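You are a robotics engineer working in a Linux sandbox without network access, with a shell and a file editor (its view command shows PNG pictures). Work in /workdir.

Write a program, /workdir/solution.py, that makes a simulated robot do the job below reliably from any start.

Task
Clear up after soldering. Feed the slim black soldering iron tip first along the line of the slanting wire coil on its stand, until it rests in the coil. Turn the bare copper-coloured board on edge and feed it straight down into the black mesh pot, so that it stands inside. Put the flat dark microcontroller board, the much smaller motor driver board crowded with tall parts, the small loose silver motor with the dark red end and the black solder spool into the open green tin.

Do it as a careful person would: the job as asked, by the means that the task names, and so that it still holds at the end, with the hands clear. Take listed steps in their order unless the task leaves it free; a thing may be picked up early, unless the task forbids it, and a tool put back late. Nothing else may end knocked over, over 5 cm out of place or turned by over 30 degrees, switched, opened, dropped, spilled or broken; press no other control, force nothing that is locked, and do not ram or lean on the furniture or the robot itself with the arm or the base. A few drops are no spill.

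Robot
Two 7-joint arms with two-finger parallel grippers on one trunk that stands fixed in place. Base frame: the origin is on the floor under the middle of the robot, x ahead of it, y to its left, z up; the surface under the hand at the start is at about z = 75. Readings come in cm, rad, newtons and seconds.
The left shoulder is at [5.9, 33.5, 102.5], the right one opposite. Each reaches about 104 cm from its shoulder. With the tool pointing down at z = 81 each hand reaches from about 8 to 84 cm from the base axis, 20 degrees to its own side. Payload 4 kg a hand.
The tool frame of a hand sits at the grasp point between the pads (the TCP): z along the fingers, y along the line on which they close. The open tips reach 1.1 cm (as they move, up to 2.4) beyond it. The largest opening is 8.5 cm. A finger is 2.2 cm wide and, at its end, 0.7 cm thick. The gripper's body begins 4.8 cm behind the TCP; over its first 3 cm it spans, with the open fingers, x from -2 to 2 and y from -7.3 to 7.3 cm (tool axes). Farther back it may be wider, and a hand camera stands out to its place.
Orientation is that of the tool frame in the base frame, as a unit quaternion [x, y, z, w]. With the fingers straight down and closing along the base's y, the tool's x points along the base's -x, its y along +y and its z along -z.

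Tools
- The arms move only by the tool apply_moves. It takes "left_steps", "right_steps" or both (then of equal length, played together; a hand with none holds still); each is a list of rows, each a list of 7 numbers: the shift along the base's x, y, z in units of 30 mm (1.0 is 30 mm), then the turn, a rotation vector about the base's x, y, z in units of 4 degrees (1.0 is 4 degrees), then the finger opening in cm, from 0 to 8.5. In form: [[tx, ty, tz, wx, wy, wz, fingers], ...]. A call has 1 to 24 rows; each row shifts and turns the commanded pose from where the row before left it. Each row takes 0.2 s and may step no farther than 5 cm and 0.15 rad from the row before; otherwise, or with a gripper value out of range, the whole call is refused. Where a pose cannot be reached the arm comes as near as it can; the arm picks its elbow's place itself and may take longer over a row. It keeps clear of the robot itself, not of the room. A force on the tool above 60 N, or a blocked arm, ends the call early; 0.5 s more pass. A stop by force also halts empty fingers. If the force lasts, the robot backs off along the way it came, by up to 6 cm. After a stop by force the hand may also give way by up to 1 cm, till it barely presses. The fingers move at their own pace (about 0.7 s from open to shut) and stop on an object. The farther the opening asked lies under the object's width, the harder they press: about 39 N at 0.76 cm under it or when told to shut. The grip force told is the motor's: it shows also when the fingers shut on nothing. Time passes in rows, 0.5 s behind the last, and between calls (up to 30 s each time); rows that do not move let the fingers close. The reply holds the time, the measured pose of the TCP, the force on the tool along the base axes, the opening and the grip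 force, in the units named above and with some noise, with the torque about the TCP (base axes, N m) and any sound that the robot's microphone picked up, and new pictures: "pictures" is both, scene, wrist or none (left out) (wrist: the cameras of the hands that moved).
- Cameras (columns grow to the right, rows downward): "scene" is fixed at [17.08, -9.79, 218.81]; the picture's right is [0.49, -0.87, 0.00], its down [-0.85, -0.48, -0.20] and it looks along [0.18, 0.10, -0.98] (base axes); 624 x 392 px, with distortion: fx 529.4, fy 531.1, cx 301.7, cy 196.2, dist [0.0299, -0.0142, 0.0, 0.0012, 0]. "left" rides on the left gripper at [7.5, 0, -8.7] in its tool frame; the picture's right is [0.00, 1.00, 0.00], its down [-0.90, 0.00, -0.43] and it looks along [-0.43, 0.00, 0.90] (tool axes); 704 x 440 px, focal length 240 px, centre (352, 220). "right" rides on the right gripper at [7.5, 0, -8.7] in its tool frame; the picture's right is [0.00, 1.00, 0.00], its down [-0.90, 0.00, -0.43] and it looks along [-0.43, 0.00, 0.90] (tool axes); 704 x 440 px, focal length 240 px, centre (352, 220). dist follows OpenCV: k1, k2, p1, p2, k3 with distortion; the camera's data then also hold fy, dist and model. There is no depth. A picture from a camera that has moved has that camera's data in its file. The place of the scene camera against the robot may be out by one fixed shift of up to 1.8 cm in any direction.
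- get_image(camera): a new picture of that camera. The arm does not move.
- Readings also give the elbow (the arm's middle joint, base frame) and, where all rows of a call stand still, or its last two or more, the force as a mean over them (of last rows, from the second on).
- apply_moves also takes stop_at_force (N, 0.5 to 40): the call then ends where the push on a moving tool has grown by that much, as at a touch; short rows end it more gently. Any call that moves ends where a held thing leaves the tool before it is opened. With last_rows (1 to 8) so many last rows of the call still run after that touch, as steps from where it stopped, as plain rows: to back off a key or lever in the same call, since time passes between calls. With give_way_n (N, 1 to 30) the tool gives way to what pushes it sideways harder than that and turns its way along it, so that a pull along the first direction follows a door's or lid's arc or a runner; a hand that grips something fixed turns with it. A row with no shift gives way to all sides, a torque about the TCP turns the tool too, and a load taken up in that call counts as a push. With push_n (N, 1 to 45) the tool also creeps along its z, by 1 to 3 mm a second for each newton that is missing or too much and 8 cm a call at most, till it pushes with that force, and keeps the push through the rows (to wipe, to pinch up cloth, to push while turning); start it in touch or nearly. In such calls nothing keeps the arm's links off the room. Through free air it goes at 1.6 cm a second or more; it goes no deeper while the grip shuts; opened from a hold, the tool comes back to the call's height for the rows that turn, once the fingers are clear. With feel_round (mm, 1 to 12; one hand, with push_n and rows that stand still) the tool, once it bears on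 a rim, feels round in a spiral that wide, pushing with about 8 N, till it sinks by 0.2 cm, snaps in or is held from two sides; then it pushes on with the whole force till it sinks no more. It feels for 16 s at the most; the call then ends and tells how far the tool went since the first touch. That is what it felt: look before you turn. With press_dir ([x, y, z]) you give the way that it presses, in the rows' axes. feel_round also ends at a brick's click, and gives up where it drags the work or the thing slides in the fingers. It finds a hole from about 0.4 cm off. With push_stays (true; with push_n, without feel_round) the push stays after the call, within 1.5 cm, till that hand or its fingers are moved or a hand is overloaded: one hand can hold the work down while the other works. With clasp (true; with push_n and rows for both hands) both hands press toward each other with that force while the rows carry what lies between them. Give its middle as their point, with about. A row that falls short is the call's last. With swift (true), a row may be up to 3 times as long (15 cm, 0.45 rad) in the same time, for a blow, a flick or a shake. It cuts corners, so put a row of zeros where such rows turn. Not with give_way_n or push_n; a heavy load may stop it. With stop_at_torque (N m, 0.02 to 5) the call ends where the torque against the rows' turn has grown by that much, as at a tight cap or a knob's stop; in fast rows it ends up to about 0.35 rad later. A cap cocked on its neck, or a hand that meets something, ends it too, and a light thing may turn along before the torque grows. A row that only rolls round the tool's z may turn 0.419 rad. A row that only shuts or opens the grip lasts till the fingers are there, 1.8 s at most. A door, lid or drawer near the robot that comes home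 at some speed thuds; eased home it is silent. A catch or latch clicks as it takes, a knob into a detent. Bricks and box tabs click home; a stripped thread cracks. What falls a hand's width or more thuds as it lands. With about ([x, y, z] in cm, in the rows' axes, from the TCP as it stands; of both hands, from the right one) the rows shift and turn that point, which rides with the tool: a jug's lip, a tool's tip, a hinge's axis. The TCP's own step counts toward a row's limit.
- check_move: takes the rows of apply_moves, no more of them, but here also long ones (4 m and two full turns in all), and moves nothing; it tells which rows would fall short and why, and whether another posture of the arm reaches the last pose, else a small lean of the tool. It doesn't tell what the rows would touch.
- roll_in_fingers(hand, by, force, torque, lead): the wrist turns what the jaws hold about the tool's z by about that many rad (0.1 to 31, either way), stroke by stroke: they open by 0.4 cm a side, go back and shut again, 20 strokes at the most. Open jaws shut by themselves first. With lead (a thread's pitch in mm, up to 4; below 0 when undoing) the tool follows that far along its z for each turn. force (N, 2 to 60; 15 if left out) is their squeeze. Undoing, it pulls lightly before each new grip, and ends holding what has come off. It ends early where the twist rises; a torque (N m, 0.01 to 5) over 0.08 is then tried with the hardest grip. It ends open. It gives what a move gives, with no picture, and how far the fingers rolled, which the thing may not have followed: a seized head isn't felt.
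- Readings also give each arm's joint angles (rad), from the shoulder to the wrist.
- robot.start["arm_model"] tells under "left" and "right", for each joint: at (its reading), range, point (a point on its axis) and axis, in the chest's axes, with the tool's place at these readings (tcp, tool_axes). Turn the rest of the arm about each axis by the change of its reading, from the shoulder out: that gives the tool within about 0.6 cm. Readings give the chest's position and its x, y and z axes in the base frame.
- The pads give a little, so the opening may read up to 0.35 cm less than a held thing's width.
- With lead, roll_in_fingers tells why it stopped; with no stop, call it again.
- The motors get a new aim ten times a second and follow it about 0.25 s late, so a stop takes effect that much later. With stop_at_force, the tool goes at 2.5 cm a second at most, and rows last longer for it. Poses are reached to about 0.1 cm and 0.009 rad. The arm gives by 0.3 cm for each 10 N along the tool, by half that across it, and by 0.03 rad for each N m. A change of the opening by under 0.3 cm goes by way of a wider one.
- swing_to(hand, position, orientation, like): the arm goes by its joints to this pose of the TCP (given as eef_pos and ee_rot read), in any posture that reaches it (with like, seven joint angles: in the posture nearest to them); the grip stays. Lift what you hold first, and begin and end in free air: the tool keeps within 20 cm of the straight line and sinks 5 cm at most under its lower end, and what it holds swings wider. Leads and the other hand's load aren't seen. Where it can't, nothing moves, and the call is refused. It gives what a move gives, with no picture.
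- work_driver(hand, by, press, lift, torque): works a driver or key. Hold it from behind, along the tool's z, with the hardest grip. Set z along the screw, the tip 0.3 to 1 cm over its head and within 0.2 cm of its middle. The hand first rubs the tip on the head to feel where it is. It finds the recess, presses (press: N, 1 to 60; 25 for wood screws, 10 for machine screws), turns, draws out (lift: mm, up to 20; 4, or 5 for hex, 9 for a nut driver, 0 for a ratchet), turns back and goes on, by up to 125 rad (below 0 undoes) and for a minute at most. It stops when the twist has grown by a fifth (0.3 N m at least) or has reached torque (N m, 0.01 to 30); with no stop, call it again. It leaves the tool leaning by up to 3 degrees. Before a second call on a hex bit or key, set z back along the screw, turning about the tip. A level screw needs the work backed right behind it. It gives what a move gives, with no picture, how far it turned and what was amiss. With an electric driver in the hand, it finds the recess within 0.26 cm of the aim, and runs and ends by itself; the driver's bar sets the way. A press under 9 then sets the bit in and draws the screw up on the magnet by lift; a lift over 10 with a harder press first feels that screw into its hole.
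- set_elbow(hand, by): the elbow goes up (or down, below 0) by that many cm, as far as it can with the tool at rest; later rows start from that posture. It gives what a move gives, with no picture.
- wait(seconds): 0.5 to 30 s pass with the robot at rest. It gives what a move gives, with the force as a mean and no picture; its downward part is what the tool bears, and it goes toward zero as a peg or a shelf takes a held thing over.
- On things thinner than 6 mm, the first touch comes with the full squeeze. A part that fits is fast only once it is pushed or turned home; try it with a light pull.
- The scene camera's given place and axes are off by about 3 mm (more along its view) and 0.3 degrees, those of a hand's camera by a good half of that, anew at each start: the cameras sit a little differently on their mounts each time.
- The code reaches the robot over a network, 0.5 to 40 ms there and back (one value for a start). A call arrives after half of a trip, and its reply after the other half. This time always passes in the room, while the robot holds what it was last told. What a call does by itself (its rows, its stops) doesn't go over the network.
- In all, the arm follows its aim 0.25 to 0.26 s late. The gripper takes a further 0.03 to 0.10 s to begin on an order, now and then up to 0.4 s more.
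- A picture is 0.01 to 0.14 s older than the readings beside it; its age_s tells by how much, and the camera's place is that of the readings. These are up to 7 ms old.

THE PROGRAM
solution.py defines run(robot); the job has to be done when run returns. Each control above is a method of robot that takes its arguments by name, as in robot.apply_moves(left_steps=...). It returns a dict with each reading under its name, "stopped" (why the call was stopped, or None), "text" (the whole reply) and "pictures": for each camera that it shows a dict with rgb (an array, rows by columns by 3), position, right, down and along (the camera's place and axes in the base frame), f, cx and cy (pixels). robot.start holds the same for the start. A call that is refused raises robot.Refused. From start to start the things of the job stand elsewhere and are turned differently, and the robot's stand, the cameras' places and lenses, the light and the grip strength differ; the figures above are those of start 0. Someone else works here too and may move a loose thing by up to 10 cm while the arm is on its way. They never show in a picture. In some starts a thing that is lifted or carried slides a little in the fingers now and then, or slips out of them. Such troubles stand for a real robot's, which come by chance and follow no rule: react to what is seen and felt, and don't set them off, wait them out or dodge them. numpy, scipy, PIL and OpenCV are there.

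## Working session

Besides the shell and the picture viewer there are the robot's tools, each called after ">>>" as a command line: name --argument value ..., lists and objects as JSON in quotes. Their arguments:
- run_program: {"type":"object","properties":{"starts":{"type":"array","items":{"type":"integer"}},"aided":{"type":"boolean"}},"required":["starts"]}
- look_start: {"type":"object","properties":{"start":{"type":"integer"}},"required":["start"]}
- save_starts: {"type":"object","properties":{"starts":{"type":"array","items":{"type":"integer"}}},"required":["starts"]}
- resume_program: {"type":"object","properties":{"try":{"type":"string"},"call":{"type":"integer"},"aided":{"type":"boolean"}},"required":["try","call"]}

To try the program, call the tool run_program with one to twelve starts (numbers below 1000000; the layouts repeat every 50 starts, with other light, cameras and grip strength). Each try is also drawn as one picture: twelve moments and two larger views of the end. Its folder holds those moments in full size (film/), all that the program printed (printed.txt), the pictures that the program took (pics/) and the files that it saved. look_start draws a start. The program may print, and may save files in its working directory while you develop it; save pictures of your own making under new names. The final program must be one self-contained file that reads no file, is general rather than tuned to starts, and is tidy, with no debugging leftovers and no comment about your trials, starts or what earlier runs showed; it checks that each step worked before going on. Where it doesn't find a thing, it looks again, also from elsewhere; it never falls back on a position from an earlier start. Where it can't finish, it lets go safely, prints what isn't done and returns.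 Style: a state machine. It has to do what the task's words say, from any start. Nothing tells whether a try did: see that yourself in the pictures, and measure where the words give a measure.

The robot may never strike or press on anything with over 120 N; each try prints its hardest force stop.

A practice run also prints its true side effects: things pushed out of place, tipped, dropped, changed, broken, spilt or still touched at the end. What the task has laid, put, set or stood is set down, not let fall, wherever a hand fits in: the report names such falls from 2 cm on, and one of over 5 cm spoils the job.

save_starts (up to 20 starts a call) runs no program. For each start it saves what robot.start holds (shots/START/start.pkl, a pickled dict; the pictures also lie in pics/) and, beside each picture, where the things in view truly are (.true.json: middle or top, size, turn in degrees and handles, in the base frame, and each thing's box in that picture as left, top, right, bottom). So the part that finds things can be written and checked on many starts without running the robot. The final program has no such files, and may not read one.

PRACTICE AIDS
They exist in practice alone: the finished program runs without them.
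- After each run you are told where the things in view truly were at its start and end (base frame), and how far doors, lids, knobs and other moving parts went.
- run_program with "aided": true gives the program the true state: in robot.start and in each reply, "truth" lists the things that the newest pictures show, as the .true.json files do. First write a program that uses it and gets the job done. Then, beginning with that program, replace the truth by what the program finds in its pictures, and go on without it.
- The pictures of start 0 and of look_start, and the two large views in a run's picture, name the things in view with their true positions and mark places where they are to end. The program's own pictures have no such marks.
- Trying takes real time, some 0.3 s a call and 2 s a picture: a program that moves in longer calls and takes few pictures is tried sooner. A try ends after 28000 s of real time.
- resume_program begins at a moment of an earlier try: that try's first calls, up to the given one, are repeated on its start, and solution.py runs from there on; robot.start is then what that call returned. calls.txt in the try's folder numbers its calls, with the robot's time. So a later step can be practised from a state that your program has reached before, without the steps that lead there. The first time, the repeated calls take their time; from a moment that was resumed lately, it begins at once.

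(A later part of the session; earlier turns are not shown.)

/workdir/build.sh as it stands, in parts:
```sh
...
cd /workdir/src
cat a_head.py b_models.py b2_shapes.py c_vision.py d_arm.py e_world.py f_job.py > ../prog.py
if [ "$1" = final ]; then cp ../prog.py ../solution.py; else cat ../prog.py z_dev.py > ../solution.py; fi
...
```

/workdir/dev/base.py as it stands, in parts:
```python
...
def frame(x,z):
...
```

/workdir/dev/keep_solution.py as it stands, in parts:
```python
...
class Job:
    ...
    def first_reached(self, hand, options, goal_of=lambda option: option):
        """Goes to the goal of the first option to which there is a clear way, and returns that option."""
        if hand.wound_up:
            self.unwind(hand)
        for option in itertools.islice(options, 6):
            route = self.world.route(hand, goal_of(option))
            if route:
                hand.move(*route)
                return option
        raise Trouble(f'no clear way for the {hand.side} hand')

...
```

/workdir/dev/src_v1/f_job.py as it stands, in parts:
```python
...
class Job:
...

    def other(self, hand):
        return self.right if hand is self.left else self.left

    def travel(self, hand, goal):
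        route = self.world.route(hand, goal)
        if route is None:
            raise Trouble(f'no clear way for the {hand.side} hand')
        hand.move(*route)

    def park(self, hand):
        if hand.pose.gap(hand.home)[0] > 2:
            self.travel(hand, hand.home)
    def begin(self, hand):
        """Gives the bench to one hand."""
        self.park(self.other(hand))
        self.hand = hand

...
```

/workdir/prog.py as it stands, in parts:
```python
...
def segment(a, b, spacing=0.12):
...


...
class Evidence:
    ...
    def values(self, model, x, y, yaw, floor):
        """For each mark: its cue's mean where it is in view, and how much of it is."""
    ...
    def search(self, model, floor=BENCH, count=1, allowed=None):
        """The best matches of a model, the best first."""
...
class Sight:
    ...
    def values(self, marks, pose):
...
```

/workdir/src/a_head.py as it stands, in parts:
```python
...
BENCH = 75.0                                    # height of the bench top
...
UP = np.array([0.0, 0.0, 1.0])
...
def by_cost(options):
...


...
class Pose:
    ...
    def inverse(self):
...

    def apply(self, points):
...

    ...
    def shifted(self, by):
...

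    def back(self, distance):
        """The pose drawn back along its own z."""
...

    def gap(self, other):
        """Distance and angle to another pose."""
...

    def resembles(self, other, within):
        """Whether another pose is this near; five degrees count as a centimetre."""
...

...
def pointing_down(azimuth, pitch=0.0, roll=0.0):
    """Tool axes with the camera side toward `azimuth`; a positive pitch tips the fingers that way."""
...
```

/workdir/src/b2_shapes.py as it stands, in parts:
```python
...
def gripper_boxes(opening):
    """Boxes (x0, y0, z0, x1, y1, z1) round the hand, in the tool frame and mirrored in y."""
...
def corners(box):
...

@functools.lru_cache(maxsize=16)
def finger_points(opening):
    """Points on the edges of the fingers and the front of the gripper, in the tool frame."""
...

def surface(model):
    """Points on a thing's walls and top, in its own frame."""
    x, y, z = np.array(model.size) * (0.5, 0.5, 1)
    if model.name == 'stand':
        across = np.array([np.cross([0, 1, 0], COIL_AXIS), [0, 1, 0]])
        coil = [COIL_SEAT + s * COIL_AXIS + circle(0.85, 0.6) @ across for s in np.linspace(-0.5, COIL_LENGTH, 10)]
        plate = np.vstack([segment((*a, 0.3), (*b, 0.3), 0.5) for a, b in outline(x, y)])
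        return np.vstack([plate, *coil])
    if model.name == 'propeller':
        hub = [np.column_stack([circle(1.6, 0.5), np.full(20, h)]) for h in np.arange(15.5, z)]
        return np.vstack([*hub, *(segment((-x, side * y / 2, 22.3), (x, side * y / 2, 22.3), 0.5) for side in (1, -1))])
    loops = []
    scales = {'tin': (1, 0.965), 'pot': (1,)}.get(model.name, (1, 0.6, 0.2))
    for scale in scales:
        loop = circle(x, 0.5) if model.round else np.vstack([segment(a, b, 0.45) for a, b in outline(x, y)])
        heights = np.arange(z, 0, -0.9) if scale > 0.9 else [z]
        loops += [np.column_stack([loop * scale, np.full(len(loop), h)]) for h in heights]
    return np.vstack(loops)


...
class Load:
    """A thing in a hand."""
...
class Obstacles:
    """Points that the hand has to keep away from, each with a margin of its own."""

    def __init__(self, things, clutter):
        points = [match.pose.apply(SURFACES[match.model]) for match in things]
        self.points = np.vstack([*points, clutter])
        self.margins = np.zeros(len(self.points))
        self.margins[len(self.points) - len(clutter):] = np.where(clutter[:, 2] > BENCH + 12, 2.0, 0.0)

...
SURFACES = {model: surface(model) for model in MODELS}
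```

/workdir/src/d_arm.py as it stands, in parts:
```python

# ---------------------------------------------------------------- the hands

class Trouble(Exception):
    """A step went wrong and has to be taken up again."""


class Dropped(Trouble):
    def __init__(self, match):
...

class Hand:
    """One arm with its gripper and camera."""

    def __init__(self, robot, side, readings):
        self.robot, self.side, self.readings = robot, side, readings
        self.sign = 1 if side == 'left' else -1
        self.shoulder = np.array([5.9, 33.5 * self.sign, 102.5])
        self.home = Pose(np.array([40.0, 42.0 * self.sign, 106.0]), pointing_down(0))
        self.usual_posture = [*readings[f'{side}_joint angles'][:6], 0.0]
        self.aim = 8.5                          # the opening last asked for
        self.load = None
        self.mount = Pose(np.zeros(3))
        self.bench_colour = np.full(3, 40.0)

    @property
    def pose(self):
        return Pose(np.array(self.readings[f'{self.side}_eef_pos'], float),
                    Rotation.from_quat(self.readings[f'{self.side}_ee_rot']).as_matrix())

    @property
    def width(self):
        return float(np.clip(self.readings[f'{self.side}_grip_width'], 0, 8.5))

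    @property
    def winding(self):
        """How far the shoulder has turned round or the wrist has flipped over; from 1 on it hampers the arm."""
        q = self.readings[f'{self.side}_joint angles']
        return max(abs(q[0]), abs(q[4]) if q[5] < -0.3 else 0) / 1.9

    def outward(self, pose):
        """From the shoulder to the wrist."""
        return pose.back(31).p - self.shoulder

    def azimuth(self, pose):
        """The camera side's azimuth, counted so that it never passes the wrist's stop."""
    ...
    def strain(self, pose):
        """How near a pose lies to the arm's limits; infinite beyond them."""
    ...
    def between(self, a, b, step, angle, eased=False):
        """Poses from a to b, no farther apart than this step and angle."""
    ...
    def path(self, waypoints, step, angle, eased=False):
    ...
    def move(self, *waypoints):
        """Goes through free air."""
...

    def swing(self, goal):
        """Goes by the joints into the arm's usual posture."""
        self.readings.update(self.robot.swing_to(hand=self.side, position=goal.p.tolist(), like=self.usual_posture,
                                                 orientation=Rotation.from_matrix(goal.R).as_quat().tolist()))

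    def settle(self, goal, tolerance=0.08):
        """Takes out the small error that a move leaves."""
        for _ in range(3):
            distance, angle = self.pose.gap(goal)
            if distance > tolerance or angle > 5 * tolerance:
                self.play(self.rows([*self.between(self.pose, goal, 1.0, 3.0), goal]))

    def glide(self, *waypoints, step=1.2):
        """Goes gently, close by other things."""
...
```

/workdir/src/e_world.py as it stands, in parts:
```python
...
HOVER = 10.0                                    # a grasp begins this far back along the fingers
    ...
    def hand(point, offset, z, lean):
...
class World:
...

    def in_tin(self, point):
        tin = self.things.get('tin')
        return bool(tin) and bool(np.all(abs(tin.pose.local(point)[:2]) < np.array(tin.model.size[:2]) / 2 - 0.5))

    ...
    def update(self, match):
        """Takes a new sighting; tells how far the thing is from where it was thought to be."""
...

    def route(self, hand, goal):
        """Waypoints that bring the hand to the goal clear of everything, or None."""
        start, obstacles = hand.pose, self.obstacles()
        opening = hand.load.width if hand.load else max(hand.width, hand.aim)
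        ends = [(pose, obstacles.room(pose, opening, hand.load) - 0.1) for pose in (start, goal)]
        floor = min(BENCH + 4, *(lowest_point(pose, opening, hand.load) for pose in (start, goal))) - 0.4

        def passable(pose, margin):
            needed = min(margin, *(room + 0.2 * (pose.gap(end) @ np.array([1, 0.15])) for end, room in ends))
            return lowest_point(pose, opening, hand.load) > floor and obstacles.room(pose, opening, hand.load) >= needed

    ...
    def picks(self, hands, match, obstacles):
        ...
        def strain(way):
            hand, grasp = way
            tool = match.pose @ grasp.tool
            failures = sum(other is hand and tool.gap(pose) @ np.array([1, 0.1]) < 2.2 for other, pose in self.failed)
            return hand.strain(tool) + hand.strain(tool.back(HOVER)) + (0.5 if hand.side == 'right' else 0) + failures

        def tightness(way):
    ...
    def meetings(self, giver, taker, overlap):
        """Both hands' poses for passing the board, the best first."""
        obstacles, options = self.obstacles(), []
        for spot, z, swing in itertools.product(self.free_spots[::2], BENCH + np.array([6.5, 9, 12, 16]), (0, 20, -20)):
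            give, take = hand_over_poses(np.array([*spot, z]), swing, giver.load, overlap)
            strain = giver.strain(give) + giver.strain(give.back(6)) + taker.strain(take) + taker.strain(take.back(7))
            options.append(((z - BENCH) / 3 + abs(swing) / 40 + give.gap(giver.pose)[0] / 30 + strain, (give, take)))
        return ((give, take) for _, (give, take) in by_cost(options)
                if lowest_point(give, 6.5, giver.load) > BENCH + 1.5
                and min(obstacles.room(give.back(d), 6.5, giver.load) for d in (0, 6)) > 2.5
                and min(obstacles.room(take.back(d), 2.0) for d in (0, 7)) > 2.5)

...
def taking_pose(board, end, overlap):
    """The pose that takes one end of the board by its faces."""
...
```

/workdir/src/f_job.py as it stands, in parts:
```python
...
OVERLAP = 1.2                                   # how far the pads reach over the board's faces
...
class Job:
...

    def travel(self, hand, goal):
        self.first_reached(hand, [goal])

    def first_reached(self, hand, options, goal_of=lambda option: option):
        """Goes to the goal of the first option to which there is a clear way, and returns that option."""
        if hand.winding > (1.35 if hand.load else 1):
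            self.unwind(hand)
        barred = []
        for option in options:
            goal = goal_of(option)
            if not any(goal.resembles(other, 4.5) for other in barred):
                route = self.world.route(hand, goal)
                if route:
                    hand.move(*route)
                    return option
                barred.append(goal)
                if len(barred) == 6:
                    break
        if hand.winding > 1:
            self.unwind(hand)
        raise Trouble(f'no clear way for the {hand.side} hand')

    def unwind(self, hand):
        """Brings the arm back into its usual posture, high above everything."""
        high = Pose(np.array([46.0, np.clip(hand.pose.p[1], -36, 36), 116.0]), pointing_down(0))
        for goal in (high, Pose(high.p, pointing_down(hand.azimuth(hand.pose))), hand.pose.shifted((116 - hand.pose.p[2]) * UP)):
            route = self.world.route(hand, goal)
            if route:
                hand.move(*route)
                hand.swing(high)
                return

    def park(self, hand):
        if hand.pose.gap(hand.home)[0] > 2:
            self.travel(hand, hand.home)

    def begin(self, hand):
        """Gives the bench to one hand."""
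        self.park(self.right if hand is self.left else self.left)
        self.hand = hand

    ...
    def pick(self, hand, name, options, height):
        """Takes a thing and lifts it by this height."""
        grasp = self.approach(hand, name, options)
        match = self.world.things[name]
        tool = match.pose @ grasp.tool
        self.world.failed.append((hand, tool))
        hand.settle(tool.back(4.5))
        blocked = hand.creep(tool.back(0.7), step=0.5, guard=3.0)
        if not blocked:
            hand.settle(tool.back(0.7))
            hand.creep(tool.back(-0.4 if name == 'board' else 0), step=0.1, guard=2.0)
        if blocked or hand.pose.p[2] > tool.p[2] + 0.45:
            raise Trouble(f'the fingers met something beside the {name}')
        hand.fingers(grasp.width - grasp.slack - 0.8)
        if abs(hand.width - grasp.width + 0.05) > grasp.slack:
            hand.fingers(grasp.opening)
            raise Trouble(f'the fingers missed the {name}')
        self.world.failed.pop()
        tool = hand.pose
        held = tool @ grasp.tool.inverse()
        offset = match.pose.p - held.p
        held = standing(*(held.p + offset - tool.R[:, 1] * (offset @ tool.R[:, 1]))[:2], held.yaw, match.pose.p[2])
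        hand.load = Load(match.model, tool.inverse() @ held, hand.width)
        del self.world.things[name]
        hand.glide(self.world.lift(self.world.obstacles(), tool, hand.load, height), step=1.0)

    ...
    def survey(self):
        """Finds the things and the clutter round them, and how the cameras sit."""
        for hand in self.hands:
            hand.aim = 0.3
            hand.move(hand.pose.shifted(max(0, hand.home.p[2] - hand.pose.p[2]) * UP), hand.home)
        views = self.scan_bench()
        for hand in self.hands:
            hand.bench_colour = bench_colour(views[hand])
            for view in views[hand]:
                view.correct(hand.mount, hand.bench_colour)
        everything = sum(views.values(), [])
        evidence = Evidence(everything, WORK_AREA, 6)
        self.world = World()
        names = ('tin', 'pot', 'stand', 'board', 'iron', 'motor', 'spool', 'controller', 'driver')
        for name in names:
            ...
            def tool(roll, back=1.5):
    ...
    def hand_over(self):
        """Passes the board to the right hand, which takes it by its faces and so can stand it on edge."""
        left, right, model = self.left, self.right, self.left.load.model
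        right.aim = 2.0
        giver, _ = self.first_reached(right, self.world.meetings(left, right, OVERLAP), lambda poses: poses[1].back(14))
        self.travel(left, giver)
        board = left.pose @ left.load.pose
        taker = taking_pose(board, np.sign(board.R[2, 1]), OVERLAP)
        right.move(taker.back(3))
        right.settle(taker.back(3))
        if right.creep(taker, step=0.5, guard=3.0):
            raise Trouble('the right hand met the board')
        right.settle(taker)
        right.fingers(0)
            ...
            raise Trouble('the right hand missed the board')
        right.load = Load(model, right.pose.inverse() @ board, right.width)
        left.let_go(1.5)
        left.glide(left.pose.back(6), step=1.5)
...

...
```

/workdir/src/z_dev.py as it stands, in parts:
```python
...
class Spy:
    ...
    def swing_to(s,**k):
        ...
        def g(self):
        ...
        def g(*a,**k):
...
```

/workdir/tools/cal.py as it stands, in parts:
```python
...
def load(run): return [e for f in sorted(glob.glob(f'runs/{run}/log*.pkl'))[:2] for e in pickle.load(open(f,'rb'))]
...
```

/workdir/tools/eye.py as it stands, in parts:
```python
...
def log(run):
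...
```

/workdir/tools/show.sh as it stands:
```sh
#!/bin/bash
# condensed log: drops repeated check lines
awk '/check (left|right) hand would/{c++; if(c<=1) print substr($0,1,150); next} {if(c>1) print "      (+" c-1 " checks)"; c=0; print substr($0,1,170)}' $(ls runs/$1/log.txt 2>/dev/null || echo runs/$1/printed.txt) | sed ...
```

```bash
cd /workdir; python3 - <<'E'
import pickle,glob,numpy as np
for r in ('035_start56',):
    for x in pickle.load(open(f'runs/{r}/qs.pkl','rb'))[:10]: print(x)
print()
for x in pickle.load(open(f'runs/035_start59/qs.pkl','rb')):
    if x[0] in (176,249,250,251,252,253,254,255,276,277): print(x)
P=[]
for f in sorted(glob.glob('shots/*/start.pkl')):
    s=pickle.load(open(f,'rb')); P.append(s['left_eef_pos']+s['right_eef_pos']+s['left_joint angles']+s['right_joint angles']+s['left_ee_rot']+s['right_ee_rot'])
P=np.array(P); np.set_printoptions(linewidth=200,precision=2,suppress=True); print(len(P)); print(P.min(0)); print(P.max(0))
E
tools/show.sh 035_start63 | awk '/feed_board/{f=1} f{print; n++} n>100{exit}'
```

```text
(0, 'left', [1.063, 0.414, 1.546, 1.585, -0.415, 1.548, -2.649], [43.58, 32.53, 108.83], [0.0, 1.0, 0.0, 0.001])
(0, 'right', [0.328, 0.393, -0.365, 1.276, 0.138, 1.497, 2.464], [45.24, -8.21, 108.27], [0.0, 1.0, 0.0, 0.0])
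(1, 'left', [0.759, 1.005, 2.213, 1.655, -0.874, 2.047, -3.058], [42.15, 36.19, 107.62], [-0.556, 0.831, -0.003, 0.003])
(1, 'right', [0.328, 0.393, -0.365, 1.276, 0.138, 1.496, 2.464], [45.24, -8.21, 108.27], [0.0, 1.0, 0.0, 0.0])
(2, 'left', [0.759, 1.005, 2.217, 1.658, -0.873, 2.047, -3.061], [42.01, 36.22, 107.66], [-0.56, 0.829, -0.003, 0.003])
(2, 'right', [0.328, 0.393, -0.365, 1.276, 0.138, 1.497, 2.464], [45.24, -8.21, 108.26], [0.0, 1.0, 0.0, 0.0])
(3, 'left', [0.75, 1.019, 2.234, 1.677, -0.876, 2.047, -3.058], [41.78, 36.64, 107.39], [-0.571, 0.821, -0.003, 0.007])
(3, 'right', [0.328, 0.393, -0.365, 1.276, 0.138, 1.497, 2.464], [45.24, -8.21, 108.27], [0.0, 1.0, 0.0, 0.0])
(4, 'left', [0.747, 1.021, 2.238, 1.684, -0.874, 2.046, -3.065], [41.58, 36.74, 107.27], [-0.578, 0.816, -0.003, 0.008])
(4, 'right', [0.328, 0.393, -0.365, 1.276, 0.138, 1.497, 2.464], [45.24, -8.21, 108.27], [0.0, 1.0, 0.0, 0.0])

(176, 'left', [0.89, 1.246, -0.344, 0.581, 0.541, 1.054, -0.63], [54.47, -30.3, 80.17], [0.951, -0.258, 0.168, 0.045])
(176, 'right', [-0.555, 0.133, -0.34, 1.677, 0.047, 1.346, 0.206], [40.12, -41.96, 106.07], [1.0, 0.0, -0.003, 0.0])
(249, 'left', [0.738, 1.183, -0.473, 0.881, 0.517, 0.817, -0.105], [52.16, -28.39, 77.39], [0.853, -0.493, 0.15, 0.087])
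(249, 'right', [-0.555, 0.133, -0.339, 1.677, 0.047, 1.346, 0.206], [40.11, -41.95, 106.07], [1.0, 0.0, -0.003, 0.0])
(250, 'left', [0.74, 1.147, -0.48, 0.867, 0.504, 0.866, -0.096], [52.09, -28.39, 80.18], [0.852, -0.494, 0.15, 0.086])
(250, 'right', [-0.555, 0.133, -0.339, 1.677, 0.047, 1.346, 0.206], [40.12, -41.96, 106.07], [1.0, 0.0, -0.003, 0.0])
(252, 'left', [0.653, 1.222, -0.552, 0.801, 0.436, 0.918, -0.021], [53.78, -26.37, 77.69], [0.869, -0.467, 0.106, 0.122])
(252, 'right', [-0.7, 0.74, -0.475, 1.639, -0.56, 1.182, 0.602], [51.15, -28.64, 93.77], [0.906, -0.001, -0.002, -0.424])
(253, 'left', [0.744, 1.147, -0.478, 0.871, 0.506, 0.862, -0.099], [51.99, -28.43, 80.13], [0.852, -0.494, 0.151, 0.084])
(253, 'right', [-0.745, 0.721, -0.456, 1.515, -0.529, 1.333, 0.567], [52.0, -32.83, 97.29], [0.907, -0.001, 0.001, -0.422])
(254, 'left', [0.719, 1.07, -0.496, 0.904, 0.469, 0.962, -0.089], [50.79, -26.0, 83.91], [0.858, -0.492, 0.125, 0.079])
(254, 'right', [-0.747, 0.723, -0.461, 1.508, -0.536, 1.351, 0.565], [51.92, -32.59, 97.82], [0.903, 0.002, -0.001, -0.429])
(277, 'left', [0.665, 1.218, -0.517, 0.787, 0.387, 0.925, 0.005], [53.84, -26.43, 77.69], [0.869, -0.468, 0.104, 0.124])
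(277, 'right', [-0.693, 0.737, -0.464, 1.644, -0.571, 1.182, 0.609], [51.14, -28.47, 93.75], [0.905, -0.001, -0.002, -0.425])
40
[ 39.66  10.15 101.13  42.2  -28.54 101.5   -0.81  -0.76  -1.71   1.22  -0.37   1.26  -2.84  -0.73   0.27  -1.45   1.18   0.09   1.35   2.43   0.     1.     0.     0.    -0.     1.     0.     0.  ]
[ 53.37  41.65 111.62  52.56  -6.6  112.02   2.21   0.68   1.4    1.66   0.74   1.78   2.88   0.46   0.59  -0.22   1.56   0.58   1.59   2.59   0.     1.     0.     0.     0.     1.     0.     0.  ]
[156] feed_board board/board t=240.9 cpu=74
   [162] spot r2.5 v1 pot#2 0.69 seen 0.80 [ 59.63 -36.45  75.  ] 4 err [0.03 0.05] -0.4
   [169] HELD board off [-0.1   0.08  2.59] -0.9 w 0.31 z 81.3
   [170] HELD board off [-0.08 -0.38  3.46] -52.5 w 0.0 z 81.0
   [170] 262.6 right stopped in row 4 (right hand): the held thing left the tool; p[59.62, -36.73, 85.42] F[0.3, -0.5, -0.9] w0.0
board: the board left the fingers
[170] recover board/board t=262.6 cpu=75
[171] find_lost board/board t=264.3 cpu=75
   [180] spot r2.5 v3 pot#2 0.56 seen 0.99 [ 59.62 -36.5   75.  ] 3 err [0.02 0.  ] 0.4
   [180] lean 56.59076349911799
[180] check_board board/board t=272.9 cpu=76
   [189] spot r2.5 v3 pot#2 0.56 seen 0.99 [ 59.61 -36.48  75.  ] 1 err [0.01 0.02] -0.2
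   [189] lean 56.59076349911799
The board has slid down in the pot, out of the reach of the fingers.
[189] take_part controller/controller t=284.4 cpu=77
   [194] spot r2.5 v1 controller#5 0.55 seen 0.97 [58.05  1.85 75.  ] -139 err [-0.05  0.05] -0.7
   [197] spot r2.5 v1 controller#5 0.52 seen 0.96 [58.17  1.83 75.  ] -138 err [0.07 0.03] 0.3
   [205] fingers left 4.30 w5.55 g43.8 F[-0.1, 0.1, 1.5] p[58.41  1.64 77.2 ] z[ 0.   -0.01 -1.  ] az-48
   [206] HELD controller off [ 0.02  0.09 -0.07] 0.9 w 5.55 z 81.3
[206] place_part controller/controller t=308.4 cpu=79
   [208] HELD controller off [ 9.5  -0.4   8.43] -0.3 w 4.28 z 83.4
   [208] 310.8 left stopped in row 8 (left hand): the held thing left the tool;  p[56.11, 13.21, 85.63] F[0.2, 2.0, -0.1] w4.28
controller: the controller left the fingers
[208] recover controller/controller t=310.8 cpu=80
[209] find_lost controller/controller t=312.6 cpu=80
   [222] spot r3 v2 controller#5 0.58 seen 0.99 [58.32  4.32 75.  ] -145 err [-0.08  0.02] -0.7
[222] take_part controller/controller t=327.4 cpu=82
   [225] spot r2.5 v1 controller#5 0.53 seen 0.97 [58.26  4.43 75.  ] -144 err [-0.14  0.13] -0.2
   [228] spot r2.5 v1 controller#5 0.50 seen 0.96 [58.46  4.33 75.  ] -144 err [0.06 0.03] -0.3
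   [236] fingers left 4.30 w5.56 g43.9 F[-0.1, -0.2, 1.5] p[58.69  4.08 77.21] z[-0.  0. -1.] az-55
   [237] HELD controller off [ 0.08 -0.01 -0.07] 1.8 w 5.56 z 81.3
[237] place_part controller/controller t=348.7 cpu=84
   [240] in_place tin True
   [241] HELD controller off [-0.03  0.02  0.14] 0.7 w 5.49 z 81.2
   [243] 357.6 left STOP p[55.25, 17.35, 77.81] F[-0.3, -0.4, 0.2] w5.49
   [244] fingers left 6.09 w6.14 g0.1 F[-0.4, -0.4, -0.1] p[55.25 17.35 77.81] z[ 0.  0. -1.] az-90
[245] check_part controller/controller t=361.5 cpu=85
   [248] spot r2.5 v1 tin#0 0.93 seen 0.95 [54.88 22.13 75.  ] 90 err [-0.12  0.13] 0.0
   [248] spot r3.5 v1 controller#5 0.52 seen 0.97 [55.26 17.6  75.4 ] 180 err [ 0.06 -0.  ] -0.0
[248] take_part spool/spool t=362.9 cpu=87
   [251] spot r2.5 v1 spool#8 0.82 seen 0.97 [45.12 47.55 75.  ] 3 err [0.02 0.05] -0.3
   [254] spot r2.5 v1 spool#8 0.80 seen 0.96 [45.12 47.54 75.  ] 6 err [0.02 0.04] 0.3
   [257] fingers left 3.10 w4.36 g43.7 F[0.6, 1.5, 0.7] p[45.08 47.51 77.44] z[ 0.  0. -1.] az9
   [258] HELD spool off [0.01 0.01 0.05] -0.0 w 4.36 z 81.4
[258] place_part spool/spool t=380.5 cpu=88
   [260] HELD spool off [-17.49  12.63  78.13] 0 w 3.18 z 82.8
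   [260] 383.9 left stopped in row 12 (left hand): the held thing left the tool; p[49.63, 37.88, 85.22] F[0.3, -0.7, 0.2] w3.18
   SOUND , [0.0, -0.0001, 1.0]] heard: thud stopped in row 12 (left hand): the held thing left the 
spool: the spool left the fingers
[260] recover spool/spool t=383.9 cpu=88
   TRUTH solder spool [28.3, 38.6, 6.3] -> [19.7, 19.7, 1.7] -30.0 0
   SOUND 0.0], [0.0, 0.0, 1.0]] heard: thud
[261] find_lost spool/spool t=385.8 cpu=88
   [274] spot r3 v2 spool#8 0.29 seen 0.99 [50.95 15.53 75.4 ] 3 err [31.25 -4.17] -0.5
   [350] spot r3 v2 spool#8 0.28 seen 0.99 [50.92 15.3  75.4 ] 0 err [31.22 -4.4 ] 0.5
   [356] spot r3 v2 spool#8 0.37 seen 0.99 [88.03 39.46 75.  ] 6 err [68.33 19.76] -0.5
   [364] spot r3 v2 spool#8 0.34 seen 0.98 [81.53 67.05 75.  ] 2 err [61.83 47.35] 0.4
spool: the spool is not to be found
[364] recover spool/spool t=489.6 cpu=97
   [367] Q left [-1.8  0.3 -1.6  1.8  0.3  1.2  0.1] [39.47, 48.93, 105.96]
   [381] Q left [-2.2 -0.3 -2.2  1.6 -0.3  1.1  0. ] [50.79, 21.46, 105.72]
   [385] Q left [-2.8 -0.3 -2.2  1.6 -0.4  1.2  0.6] [50.88, 43.42, 105.79]
   [393] Q left [-2.3 -0.5 -1.9  1.5 -0.6  1.1  0.4] [60.26, 26.96, 107.97]
   [401] SWING clock: 525.6
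left_eef_pos: [46.02, 5.06, 115.97]
left_ee_rot: [1.0, 0.0, -0.002, 0.001]
left_contact [0.272, 0.524, -0.721, 0.902, 0.344, 1.815, -0.836]
   [444] spot r3 v2 spool#8 0.22 seen 0.99 [46.92 23.16 75.  ] -0 err [27.22  3.46] -0.0
   [450] spot r3 v2 spool#8 0.31 seen 0.99 [51.11 15.47 75.4 ] 4 err [31.41 -4.23] -0.0
   [456] spot r3 v2 spool#8 0.40 seen 0.99 [87.94 39.14 75.  ] -1 err [68.24 19.44] 0.4
   [464] spot r3 v2 spool#8 0.37 seen 0.98 [81.56 67.03 75.  ] 4 err [61.86 47.33] 0.3
spool: the spool is not to be found
[464] recover spool/spool t=593.8 cpu=106
   [541] spot r3 v2 spool#8 0.22 seen 0.99 [46.92 23.17 75.  ] 3 err [27.22  3.47] 0.1
   [547] spot r3 v2 spool#8 0.27 seen 0.99 [51.22 15.47 75.4 ] -2 err [31.52 -4.23] 0.4
   [553] spot r3 v2 spool#8 0.40 seen 0.99 [87.94 39.14 75.  ] 4 err [68.24 19.44] -0.2
   [561] spot r3 v2 spool#8 0.36 seen 0.98 [81.57 67.08 75.  ] 2 err [61.87 47.38] -0.4
spool: the spool is not to be found
[561] recover spool/spool t=691.9 cpu=114
[562] take_part driver/driver t=694.7 cpu=114
   [566] spot r2.5 v1 driver#6 0.47 seen 0.97 [43.68 21.14 75.  ] -166 err [-0.02 -0.06] -1.6
   [569] spot r2.5 v1 driver#6 0.48 seen 0.97 [43.77 21.18 75.  ] -163 err [ 0.07 -0.02] 0.5
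   TRUTH motor driver board [43.7, 21.2, 76.4] -> [43.5, 21.4, 76.4] -153.0 1
   [576] fingers left 1.00 w2.0 g41.2 F[-0.2, 0.2, 2.5] p[43.06 20.96 77.7 ] z[-0.    0.01 -1.  ] az16
   [577] HELD driver off [-0.17 -0.21 -0.05] 1.0 w 2.0 z 81.3
[577] place_part driver/driver t=720.3 cpu=117
   [580] in_place tin True
   [581] HELD driver off [-0.33 -0.25  0.1 ] 2.7 w 2.0 z 81.2
   [583] 728.7 left STOP p[50.97, 23.69, 78.18] F[-0.2, 0.4, -0.3] w2.0
   [584] fingers left 2.60 w2.57 g0.0 F[-0.1, 0.3, 0.6] p[50.97 23.69 78.18] z[ 0.01  0.01 -1.  ] az0
[585] check_part driver/driver t=732.8 cpu=117
   [588] spot r2.5 v1 tin#0 0.91 seen 0.97 [54.89 22.12 75.  ] 90 err [-0.11  0.12] -0.1
   [588] spot r3.5 v1 driver#6 0.50 seen 0.97 [51.52 23.94 75.4 ] -170 err [0.12 0.04] 0.2
[588] take_part motor/motor t=733.8 cpu=119
   [591] spot r2.5 v1 motor#7 0.84 seen 0.97 [52.4  54.03 75.  ] 48 err [0.   0.03] 0.8
   [594] spot r2.5 v1 motor#7 0.79 seen 0.97 [52.41 54.04 75.  ] 49 err [0.01 0.04] 1.8
   [600] fingers left 1.10 w2.39 g44.1 F[0.5, -0.6, 0.2] p[51.86 54.49 77.92] z[ 0.31 -0.26 -0.91] az-41
   [601] HELD motor off [-0.06  0.03 -0.06] 0.5 w 2.39 z 81.3
[601] place_part motor/motor t=754.5 cpu=121
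   [604] HELD motor off [-0.01  0.01 -0.05] 4.8 w 2.39 z 81.4
   [605] in_place tin True
```

```bash
cd /workdir; for f in runs/02[6-9]*/ runs/03*/; do l=$f/log.txt; [ -f $l ] || l=$f/printed.txt; n=$(grep -c "fingers .* g[1-9][0-9]" $l); echo "== $f grips $n"; grep -A6 "held thing left" $l | grep -E "held thing left|TRUTH|spot r3 " | cut -c1-140 | sed 's/stopped in row//; s/(left hand): the held thing left the tool;//; s/(right hand): the held thing left the tool;//' | head -12; done 2>/dev/null | head -120
```

```text
== runs/026_start1/ grips 5
== runs/026_start3/ grips 11
== runs/026_start4/ grips 7
== runs/026_start5/ grips 22
   [152] 247.1 left  3   p[43.54, -37.42, 77.64] F[0.9, 0.2, 2.4] w3.72
   [166] 262.1 left  3   p[43.02, -37.67, 77.67] F[0.4, 0.7, 2.5] w3.73
   [1365] 2486.6 left  10  p[45.6, -3.57, 83.33] F[0.5, 0.3, 0.4] w4.33
   [1379] spot r3 v2 controller#5 0.71 seen 0.99 [45.99 -3.84 75.  ] 62 err [-0.01 -0.04] 0.2
   [1509] 2744.8 left  11  p[45.05, 44.59, 84.85] F[0.5, 0.2, -0.2] w1.07
   [1523] spot r3 v2 motor#7 0.30 seen 0.99 [47.41 42.24 75.  ] 100 err [0.81 0.14] 66.5
   [1599] spot r3 v2 motor#7 0.27 seen 0.99 [47.77 41.92 75.  ] 80 err [ 1.17 -0.18] 47.3
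   [1737] 3016.0 left  10  p[52.41, 34.38, 84.09] F[0.4, -0.4, -0.4] w3.12
   [1751] spot r3 v2 spool#8 0.91 seen 0.99 [52.04 34.58 75.  ] 4 err [ 0.04 -0.02] -0.5
== runs/027_start52/ grips 0
== runs/027_start57/ grips 9
   [234] 370.7 left  5   p[56.13, -20.79, 83.66] F[-0.6, 0.1, -0.6] w3.7
   [254] spot r3 v2 board#1 0.98 seen 0.99 [ 57.93 -24.04  75.  ] 13 err [-0.07  0.06] 0.6
== runs/027_start58/ grips 8
== runs/027_start62/ grips 0
== runs/027_start72/ grips 7
   [537] 629.0 left  14  p[53.65, 17.88, 86.77] F[-0.2, -1.8, 0.4] w1.14
   [551] spot r3 v2 motor#7 0.52 seen 0.99 [52.27 30.75 75.  ] -68 err [ 0.07 -0.05] 1.6
== runs/027_start80/ grips 7
== runs/027_start84/ grips 12
   [189] 283.0 left  8   p[49.66, -29.11, 82.53] F[1.3, -0.1, -0.2] w3.52
   [209] spot r3 v2 board#1 0.99 seen 0.99 [ 51.44 -30.81  75.  ] 9 err [ 0.04 -0.01] -0.4
   [323] 469.7 left  10  p[60.45, 41.64, 83.58] F[1.7, 0.7, 0.2] w3.11
   [337] spot r3 v2 spool#8 0.93 seen 0.98 [60.53 43.44 75.  ] 4 err [0.03 0.04] 0.1
   [363] 528.9 left  8   p[60.6, 42.5, 82.45] F[-0.8, 0.4, 0.3] w3.07
   [377] spot r3 v2 spool#8 0.93 seen 0.99 [60.83 43.36 75.  ] 4 err [ 0.03 -0.04] 0.1
   [402] 585.8 left  10  p[60.81, 42.49, 83.45] F[-0.2, 0.2, 0.6] w3.08
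   [416] spot r3 v2 spool#8 0.93 seen 0.99 [60.9  43.33 75.  ] 4 err [0.   0.03] 0.3
== runs/027_start87/ grips 9
== runs/028_start72/ grips 0
== runs/029_start132/ grips 0
== runs/029_start32/ grips 0
== runs/029_start82/ grips 0
== runs/030_start132/ grips 0
== runs/030_start32/ grips 0
== runs/031_start130/ grips 0
== runs/031_start180/ grips 0
== runs/031_start230/ grips 0
== runs/031_start80/ grips 0
== runs/032_start132/ grips 0
== runs/032_start182/ grips 0
   [226] 338.1 left  3   p[59.56, 13.67, 81.79] F[0.7, 0.2, 4.5] w0.0
== runs/032_start82/ grips 0
== runs/033_start52/ grips 6
== runs/033_start57/ grips 7
== runs/033_start61/ grips 8
== runs/033_start62/ grips 7
== runs/033_start70/ grips 8
== runs/033_start72/ grips 4
== runs/034_start72/ grips 0
== runs/035_start102/ grips 9
== runs/035_start122/ grips 8
== runs/035_start56/ grips 0
== runs/035_start59/ grips 14
   [404] 510.4 left  3   p[52.31, -28.41, 77.65] F[0.4, 0.1, 1.5] w3.7
== runs/035_start60/ grips 8
== runs/035_start63/ grips 8
   [170] 262.6 right  4  p[59.62, -36.73, 85.42] F[0.3, -0.5, -0.9] w0.0
   [208] 310.8 left  8   p[56.11, 13.21, 85.63] F[0.2, 2.0, -0.1] w4.28
   [222] spot r3 v2 controller#5 0.58 seen 0.99 [58.32  4.32 75.  ] -145 err [-0.08  0.02] -0.7
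   [260] 383.9 left  12  p[49.63, 37.88, 85.22] F[0.3, -0.7, 0.2] w3.18
   SOUND , [0.0, -0.0001, 1.0]] heard: thud  12 (left hand): the held thing left the 
   TRUTH solder spool [28.3, 38.6, 6.3] -> [19.7, 19.7, 1.7] -30.0 0
   [274] spot r3 v2 spool#8 0.29 seen 0.99 [50.95 15.53 75.4 ] 3 err [31.25 -4.17] -0.5
```

```bash
cd /workdir; python3 - <<'E'
import pickle,glob,numpy as np,os
for r,s in (('035_start102',2),('035_start56',6),('035_start63',13),('035_start59',9)):
    x=pickle.load(open(f'runs/{r}/qs.pkl','rb'))[0]; t=pickle.load(open(f'shots/{s}/start.pkl','rb'))
    print(x[2],x[3],t['left_joint angles'],t['left_eef_pos'])
for s in range(40):
    t=pickle.load(open(f'shots/{s}/start.pkl','rb')); q=t['left_joint angles']
    if q[6]<0 or q[1]<0 or q[0]>0.6: print(s,q,t['left_eef_pos'],t['right_eef_pos'])
E
grep -n "HELD" runs/03[35]*/log.txt | awk '{print}' | grep -v "off \[ *-\?0\.[0-2][0-9 ]* *-\?0\.[0-2][0-9 ]* *-\?0\.[0-2]" | cut -c1-150 | head -50
```

```text
[0.033, 0.208, -0.429, 1.51, 0.087, 1.443, 2.676] [41.99, 18.69, 108.81] [-0.695, 0.442, -1.236, 1.421, 0.415, 1.566, 2.632] [45.97, 29.04, 109.97]
[1.063, 0.414, 1.546, 1.585, -0.415, 1.548, -2.649] [43.58, 32.53, 108.83] [2.046, -0.744, 1.403, 1.66, 0.731, 1.616, 2.482] [44.24, 37.81, 104.86]
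[-0.552, 0.375, -1.304, 1.442, 0.361, 1.593, 2.417] [41.22, 20.34, 111.88] [0.52, 0.449, 0.923, 1.48, -0.358, 1.391, -2.723] [51.08, 36.38, 103.39]
[-0.286, 0.504, -0.862, 1.466, 0.386, 1.349, 2.543] [49.88, 21.51, 101.91] [-0.225, 0.408, -0.668, 1.454, 0.255, 1.367, 2.686] [49.16, 23.13, 104.07]
6 [2.046, -0.744, 1.403, 1.66, 0.731, 1.616, 2.482] [44.24, 37.81, 104.86] [44.59, -11.21, 108.08]
13 [0.52, 0.449, 0.923, 1.48, -0.358, 1.391, -2.723] [51.08, 36.38, 103.39] [44.68, -10.85, 105.18]
15 [0.579, 0.405, 1.162, 1.45, -0.37, 1.525, -2.573] [47.67, 40.74, 108.35] [45.49, -6.6, 110.1]
24 [2.208, -0.764, 1.326, 1.62, 0.745, 1.702, 2.293] [44.12, 31.79, 106.9] [45.17, -8.56, 104.81]
28 [0.375, 0.396, 0.665, 1.454, -0.246, 1.375, -2.841] [51.3, 36.02, 103.94] [44.18, -12.82, 104.62]
30 [0.396, 0.356, 0.843, 1.644, -0.276, 1.265, -2.642] [46.88, 41.65, 101.23] [45.5, -6.62, 109.24]
runs/033_start52/log.txt:52:   [196] HELD controller off [ 0.32 -0.05 -0.06] -0.2 w 5.48 z 81.1
runs/033_start57/log.txt:30:   [168] HELD iron off [ 0.26 -0.03  0.33] 1.0 w 1.18 z 87.6
runs/033_start57/log.txt:100:   [387] HELD driver off [ 0.13 -0.34 -0.23] 6.1 w 2.02 z 84.2
runs/033_start57/log.txt:112:   [410] HELD motor off [-0.32 -0.03  0.02] 5.0 w 2.3 z 81.3
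runs/033_start61/log.txt:35:   [154] HELD board off [ 0.02 -0.   -0.  ] -0.1 w 4.96 z 81.1
runs/033_start61/log.txt:44:   [179] HELD board off [ 0.1  -0.04  0.  ] -0.0 w 4.96 z 77.9
runs/033_start61/log.txt:47:   [191] HELD board off [-0.    0.01 -0.11] -0.1 w 0.17 z 81.3
runs/033_start61/log.txt:61:   [231] HELD controller off [0.12 0.01 0.  ] -0.1 w 5.59 z 81.4
runs/033_start62/log.txt:54:   [201] HELD controller off [ 0.14 -0.    0.49] 0.7 w 5.5 z 83.7
runs/033_start62/log.txt:65:   [224] HELD spool off [-0.    0.05  0.02] 0.0 w 4.39 z 81.3
runs/033_start70/log.txt:36:   [152] HELD board off [ 0.01 -0.    0.05] -0.2 w 6.57 z 81.1
runs/035_start102/log.txt:58:   [213] HELD controller off [ 0.28 -0.08 -0.  ] 0.9 w 5.55 z 81.2
runs/035_start102/log.txt:101:   [314] HELD spool off [ 0.   -0.01 -0.04] 0.0 w 4.35 z 81.3
runs/035_start122/log.txt:38:   [167] HELD board off [-0.    0.04 -0.07] -0.1 w 0.17 z 81.4
runs/035_start59/log.txt:103:   [250] HELD board off [-0.   -0.03 -0.03] -0.1 w 4.95 z 77.8
runs/035_start59/log.txt:228:   [525] HELD motor off [ 0.1   0.02 -0.  ] 0.0 w 2.41 z 81.5
runs/035_start60/log.txt:51:   [182] HELD board off [-0.    0.02 -0.  ] -0.0 w 4.96 z 77.8
runs/035_start63/log.txt:38:   [155] HELD board off [-0.07 -0.04 -0.  ] 0.3 w 0.13 z 81.5
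runs/035_start63/log.txt:42:   [169] HELD board off [-0.1   0.08  2.59] -0.9 w 0.31 z 81.3
runs/035_start63/log.txt:43:   [170] HELD board off [-0.08 -0.38  3.46] -52.5 w 0.0 z 81.0
runs/035_start63/log.txt:60:   [208] HELD controller off [ 9.5  -0.4   8.43] -0.3 w 4.28 z 83.4
runs/035_start63/log.txt:85:   [260] HELD spool off [-17.49  12.63  78.13] 0 w 3.18 z 82.8
runs/035_start63/log.txt:127:   [581] HELD driver off [-0.33 -0.25  0.1 ] 2.7 w 2.0 z 81.2
```

```bash
cd /workdir; python3 - <<'E'
from tools.ed import *
sub('d_arm.py',"        self.usual_posture = [*readings[f'{side}_joint angles'][:6], 0.0]\n","")
sub('d_arm.py','''# ---------------------------------------------------------------- the hands

''','''# ---------------------------------------------------------------- the hands

USUAL_POSTURE = [0.0, 0.3, 0.0, 1.3, 0.0, 1.5, 0.0]         # joint angles in rad: elbow up, camera ahead


''')
between('d_arm.py','''    def swing(self, goal):''','''    def settle(''','''    def swing(self):
        """Goes by the joints into the arm's usual posture, high above the bench."""
        goal = self.perch
        self.readings.update(self.robot.swing_to(hand=self.side, position=goal.p.tolist(), like=USUAL_POSTURE,
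                                                 orientation=Rotation.from_matrix(goal.R).as_quat().tolist()))

''')
sub('d_arm.py','''    def outward(self, pose):''','''    @property
    def perch(self):
        """A pose high above the hand, where the arm has room to change its posture."""
        return Pose(np.array([47.0, np.clip(self.pose.p[1], -34, 34), 114.0]), pointing_down(0))

    def body(self):
        """Points on the hand and on what it holds."""
        points = [edge_points(gripper_boxes(round(self.width, 1)), 1.2)]
        if self.load:
            points.append(self.load.pose.apply(SURFACES[self.load.model]))
        return self.pose.apply(np.vstack(points))

    def outward(self, pose):''')
between('b2_shapes.py','''@functools.lru_cache(maxsize=16)
def finger_points''','''def surface(model):''','''def edge_points(boxes, spacing):
    """Points on the edges of some of the hand's boxes, on both sides."""
    points = np.vstack([segment(a, b, spacing) for box in boxes
                        for a, b in itertools.combinations(corners(box), 2) if np.sum(a != b) == 1])
    return np.vstack([points, points * (1, -1, 1)])


@functools.lru_cache(maxsize=16)
def finger_points(opening):
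    """Points on the fingers and the front of the gripper, in the tool frame."""
    return edge_points(gripper_boxes(opening)[:9], 0.4)


''')
sub('e_world.py','''    def route(self, hand, goal):
        """Waypoints that bring the hand to the goal clear of everything, or None."""
        start, obstacles = hand.pose, self.obstacles()''','''    def route(self, hand, goal, other_hand):
        """Waypoints that bring the hand to the goal clear of everything, or None."""
        start, obstacles = hand.pose, Obstacles(self.things.values(), self.clutter, other_hand.body())''')
sub('b2_shapes.py','''    def __init__(self, things, clutter):
        points = [match.pose.apply(SURFACES[match.model]) for match in things]
        self.points = np.vstack([*points, clutter])''','''    def __init__(self, things, clutter, *more):
        points = [match.pose.apply(SURFACES[match.model]) for match in things]
        self.points = np.vstack([*points, *more, clutter])''')
sub('e_world.py','''            failures = sum(other is hand and tool.gap(pose) @ np.array([1, 0.1]) < 2.2 for other, pose in self.failed)
            return hand.strain(tool) + hand.strain(tool.back(HOVER)) + (0.5 if hand.side == 'right' else 0) + failures
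''','''            return hand.strain(tool) + hand.strain(tool.back(HOVER)) + (0.5 if hand.side == 'right' else 0) + self.failures(hand, tool, 4)
''')
sub('e_world.py','''    def in_tin(self, point):''','''    def failures(self, hand, tool, within):
        return sum(other is hand and tool.resembles(pose, within) for other, pose in self.failed)

    def in_tin(self, point):''')
sub('e_world.py','''            options.append(((z - BENCH) / 3 + abs(swing) / 40 + give.gap(giver.pose)[0] / 30 + strain, (give, take)))''',
'''            cost = (z - BENCH) / 3 + abs(swing) / 40 + give.gap(giver.pose)[0] / 30 + strain + self.failures(taker, take, 7)
            options.append((cost, (give, take)))''')
sub('f_job.py',"route = self.world.route(hand, goal_of(option))" if False else "                route = self.world.route(hand, goal)\n                if route:\n                    hand.move(*route)\n                    return option\n                barred.append(goal)\n                if len(barred) == 6:\n                    break\n",
"                if self.reach(hand, goal):\n                    return option\n                barred.append(goal)\n                if len(barred) == 6:\n                    break\n")
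between('f_job.py','''    def unwind(self, hand):''','''    def park(self''','''    def unwind(self, hand):
        """Brings the arm back into its usual posture."""
        perch, here = hand.perch, hand.pose
        goals = perch, Pose(perch.p, pointing_down(hand.azimuth(here))), here.shifted((perch.p[2] - here.p[2]) * UP)
        if any(self.reach(hand, goal) for goal in goals):
            hand.swing()

''')
sub('f_job.py','''    def travel(self, hand, goal):''','''    def other(self, hand):
        return self.right if hand is self.left else self.left

    def reach(self, hand, goal):
        """Goes to a goal if there is a clear way to it; tells whether there was."""
        route = self.world.route(hand, goal, self.other(hand))
        if route:
            hand.move(*route)
        return bool(route)

    def travel(self, hand, goal):''')
sub('f_job.py',"self.park(self.right if hand is self.left else self.left)","self.park(self.other(hand))")
sub('f_job.py','''            hand.aim = 0.3
            hand.move(hand.pose.shifted(max(0, hand.home.p[2] - hand.pose.p[2]) * UP), hand.home)
''','''            hand.aim = 0.3
            hand.glide(Pose(np.array([*hand.pose.p[:2], 110.0]), hand.pose.R), step=3.0)
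            hand.swing(hand.home.p[1])
''')
sub('d_arm.py','''    def swing(self):
        """Goes by the joints into the arm's usual posture, high above the bench."""
        goal = self.perch
''','''    def swing(self, goal):
        """Goes by the joints into the arm's usual posture."""
''')
between('d_arm.py','''    @property
    def perch(self):''','''    def body(self):''','')
between('f_job.py','''    def unwind(self, hand):''','''    def park(self''','''    def unwind(self, hand):
        """Brings the arm back into its usual posture, high above everything."""
        here = hand.pose
        high = perch(here.p[1])
        goals = high, Pose(high.p, pointing_down(hand.azimuth(here))), here.shifted((high.p[2] - here.p[2]) * UP)
        if any(self.reach(hand, goal) for goal in goals):
            hand.swing(high)

''')
sub('f_job.py',"hand.swing(hand.home.p[1])","hand.swing(perch(hand.home.p[1]))")
sub('d_arm.py','''class Hand:''','''def perch(y):
    """A pose high over the bench, where an arm has room to change its posture."""
    return Pose(np.array([47.0, np.clip(y, -34, 34), 114.0]), pointing_down(0))


class Hand:''')
sub('f_job.py','''        giver, _ = self.first_reached(right, self.world.meetings(left, right, OVERLAP), lambda poses: poses[1].back(14))
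        self.travel(left, giver)
        board = left.pose @ left.load.pose
        taker = taking_pose(board, np.sign(board.R[2, 1]), OVERLAP)
        right.move(taker.back(3))
''','''        self.first_reached(left, self.world.meetings(left, right, OVERLAP))
        board = left.pose @ left.load.pose
        taker = taking_pose(board, np.sign(board.R[2, 1]), OVERLAP)
        self.world.failed.append((right, taker))
        self.travel(right, taker.back(7))
        right.move(taker.back(3))
''')
sub('f_job.py','''        right.load = Load(model, right.pose.inverse() @ board, right.width)
''','''        self.world.failed.pop()
        right.load = Load(model, right.pose.inverse() @ board, right.width)
''')
sub('e_world.py','''        """Both hands' poses for passing the board, the best first."""''','''        """Poses in which the giving hand can hold the board out to the other, the best first."""''')
sub('e_world.py',"return ((give, take) for _, (give, take) in by_cost(options)","return (give for _, (give, take) in by_cost(options)")
E
./build.sh; grep -n "def hand_over" -A26 src/f_job.py; python3 -m tools.plan 9
```

```text
566:    def hand_over(self):
567-        """Passes the board to the right hand, which takes it by its faces and so can stand it on edge."""
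568-        left, right, model = self.left, self.right, self.left.load.model
569-        right.aim = 2.0
570-        self.first_reached(left, self.world.meetings(left, right, OVERLAP))
571-        board = left.pose @ left.load.pose
572-        taker = taking_pose(board, np.sign(board.R[2, 1]), OVERLAP)
573-        self.world.failed.append((right, taker))
574-        self.travel(right, taker.back(7))
575-        right.move(taker.back(3))
576-        right.settle(taker.back(3))
577-        if right.creep(taker, step=0.5, guard=3.0):
578-            raise Trouble('the right hand met the board')
579-        right.settle(taker)
580-        right.fingers(0)
581-        if right.width < 0.08:
582-            right.fingers(2.0)
583-            raise Trouble('the right hand missed the board')
584-        self.world.failed.pop()
585-        right.load = Load(model, right.pose.inverse() @ board, right.width)
586-        left.let_go(1.5)
587-        left.glide(left.pose.back(6), step=1.5)
588-        return self.feed_board
589-
590-    def feed_board(self):
591-        """Feeds the board down into the pot, and leaves it close to the wall, where it stands too steeply to slide."""
592-        hand = self.right
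9: i; ASIDE board r-60 p-20 r0 8cm; b; c; s; d; m;  2s
```

```bash
cd /workdir; grep -B3 -A1 -E "^(controller|spool|driver|motor|iron|board):" runs/035_start102/log.txt runs/035_start122/log.txt | cut -d/ -f3- | cut -c9-170; echo; python3 - <<'E'
import glob,re,numpy as np,os
for d in sorted(glob.glob('runs/0[123]*')):
    f=d+'/log.txt' if os.path.exists(d+'/log.txt') else d+'/printed.txt'
    if not os.path.exists(f): continue
    st=''
    for l in open(f):
        if l.startswith('['): st=l.strip()[:45]
        m=re.search(r'TRUTH (.*?) (\[.*?\]) -> (\[.*?\]) (.*)',l)
        if m:
            a,b=np.array(eval(m[2])),np.array(eval(m[3]))
            if 2.5<np.linalg.norm(a-b)<11 and abs(a[2]-b[2])<0.15: print(d[5:],st,m[1],a,(b-a).round(1),m[4])
E
```

```text
[213] place_part controller/controller t=331.8 cpu=86
   [216] in_place tin True
   [218] 337.9 left stopped in row 5 (left hand): the force on the tool changed  p[49.79, 18.44, 81.99] F[0.2, -0.5, 1.6] w5.55
controller: the controller met something on its way down
[218] recover controller/controller t=337.9 cpu=87

   [287] in_place tin True
   [290] HELD spool off [-0.2  -0.01  0.11] 4.7 w 4.32 z 79.9
   [290] 439.9 left stopped in row 4 (left hand): the force on the tool changed  p[43.42, 26.23, 82.61] F[-0.8, 0.5, -1.2] w4.32
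spool: the spool met something on its way down
[290] recover spool/spool t=439.9 cpu=97

   [195] spot r2.5 v3 pot#2 0.61 seen 0.99 [ 57.55 -45.14  75.  ] 2 err [ 0.05 -0.04] -0.2
   [195] lean 17.3646801164748
[195] take_part controller/controller t=288.9 cpu=80
controller: it found no way there; nothing moved
[200] recover controller/controller t=294.8 cpu=80

   [257] fingers left 3.10 w4.27 g27.5 F[-0.2, -0.3, 0.4] p[49.33 54.06 77.76] z[ 0.06 -0.4  -0.91] az99
   [258] HELD spool off [-0.05  0.01 -0.04] -0.1 w 4.27 z 81.2
[258] place_part spool/spool t=406.8 cpu=97
spool: no clear way for the left hand
[258] recover spool/spool t=406.8 cpu=109

015_start0 [376] take_board board/board t=556.0 cpu=148 copper perfboard [50.  -6.9 75.1] [-5.8  3.   0. ] -174.0 0
015_start2 [343] take_board board/board t=511.1 cpu=164 copper perfboard [ 51.7 -24.4  75.1] [-8.4 -2.8  0. ] -107.0 0
026_start1 [182] take_part driver/driver t=291.5 cpu=145 motor driver board [63.2  1.5 76.4] [-3.6 -0.2  0. ] 168.0 0
026_start1 [182] take_part driver/driver t=291.5 cpu=145 motor driver board [59.4  1.3 76.4] [-2.6 -0.1  0. ] 167.0 0
026_start3 [190] take_iron iron/iron t=334.4 cpu=145 cordless soldering iron [50.2 -8.  75.6] [ 0.8 -3.2  0. ] -76.0 90
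027_start57 [168] take_board board/board t=271.8 cpu=93 copper perfboard [ 55.2 -18.1  75.1] [ 2.9 -0.6  0. ] -82.0 0
027_start57 [168] take_board board/board t=271.8 cpu=93 copper perfboard [ 58.5 -18.8  75.1] [ 3.8 -0.7  0. ] -82.0 0
027_start84 [98] take_iron iron/iron t=132.5 cpu=87 cordless soldering iron [ 45.3 -14.8  75.6] [ 4.  -2.6  0. ] -83.0 90
032_start182  small brushed motor [37.7 20.4 76.2] [ 3.4 -4.4 -0.1] -61.0 22
033_start57 [0] survey survey/None t=0.0 cpu=0 motor driver board [64.9 -2.2 76.4] [2.2 5.9 0. ] -168.0 0
035_start60 [314] take_part motor/motor t=461.6 cpu=101 small brushed motor [51.4 51.9 76.2] [-4.8 -0.4 -0.1] 68.0 22
035_start60 [314] take_part motor/motor t=461.6 cpu=101 small brushed motor [46.1 51.5 76.1] [-3.5  0.3  0. ] 69.0 22
```

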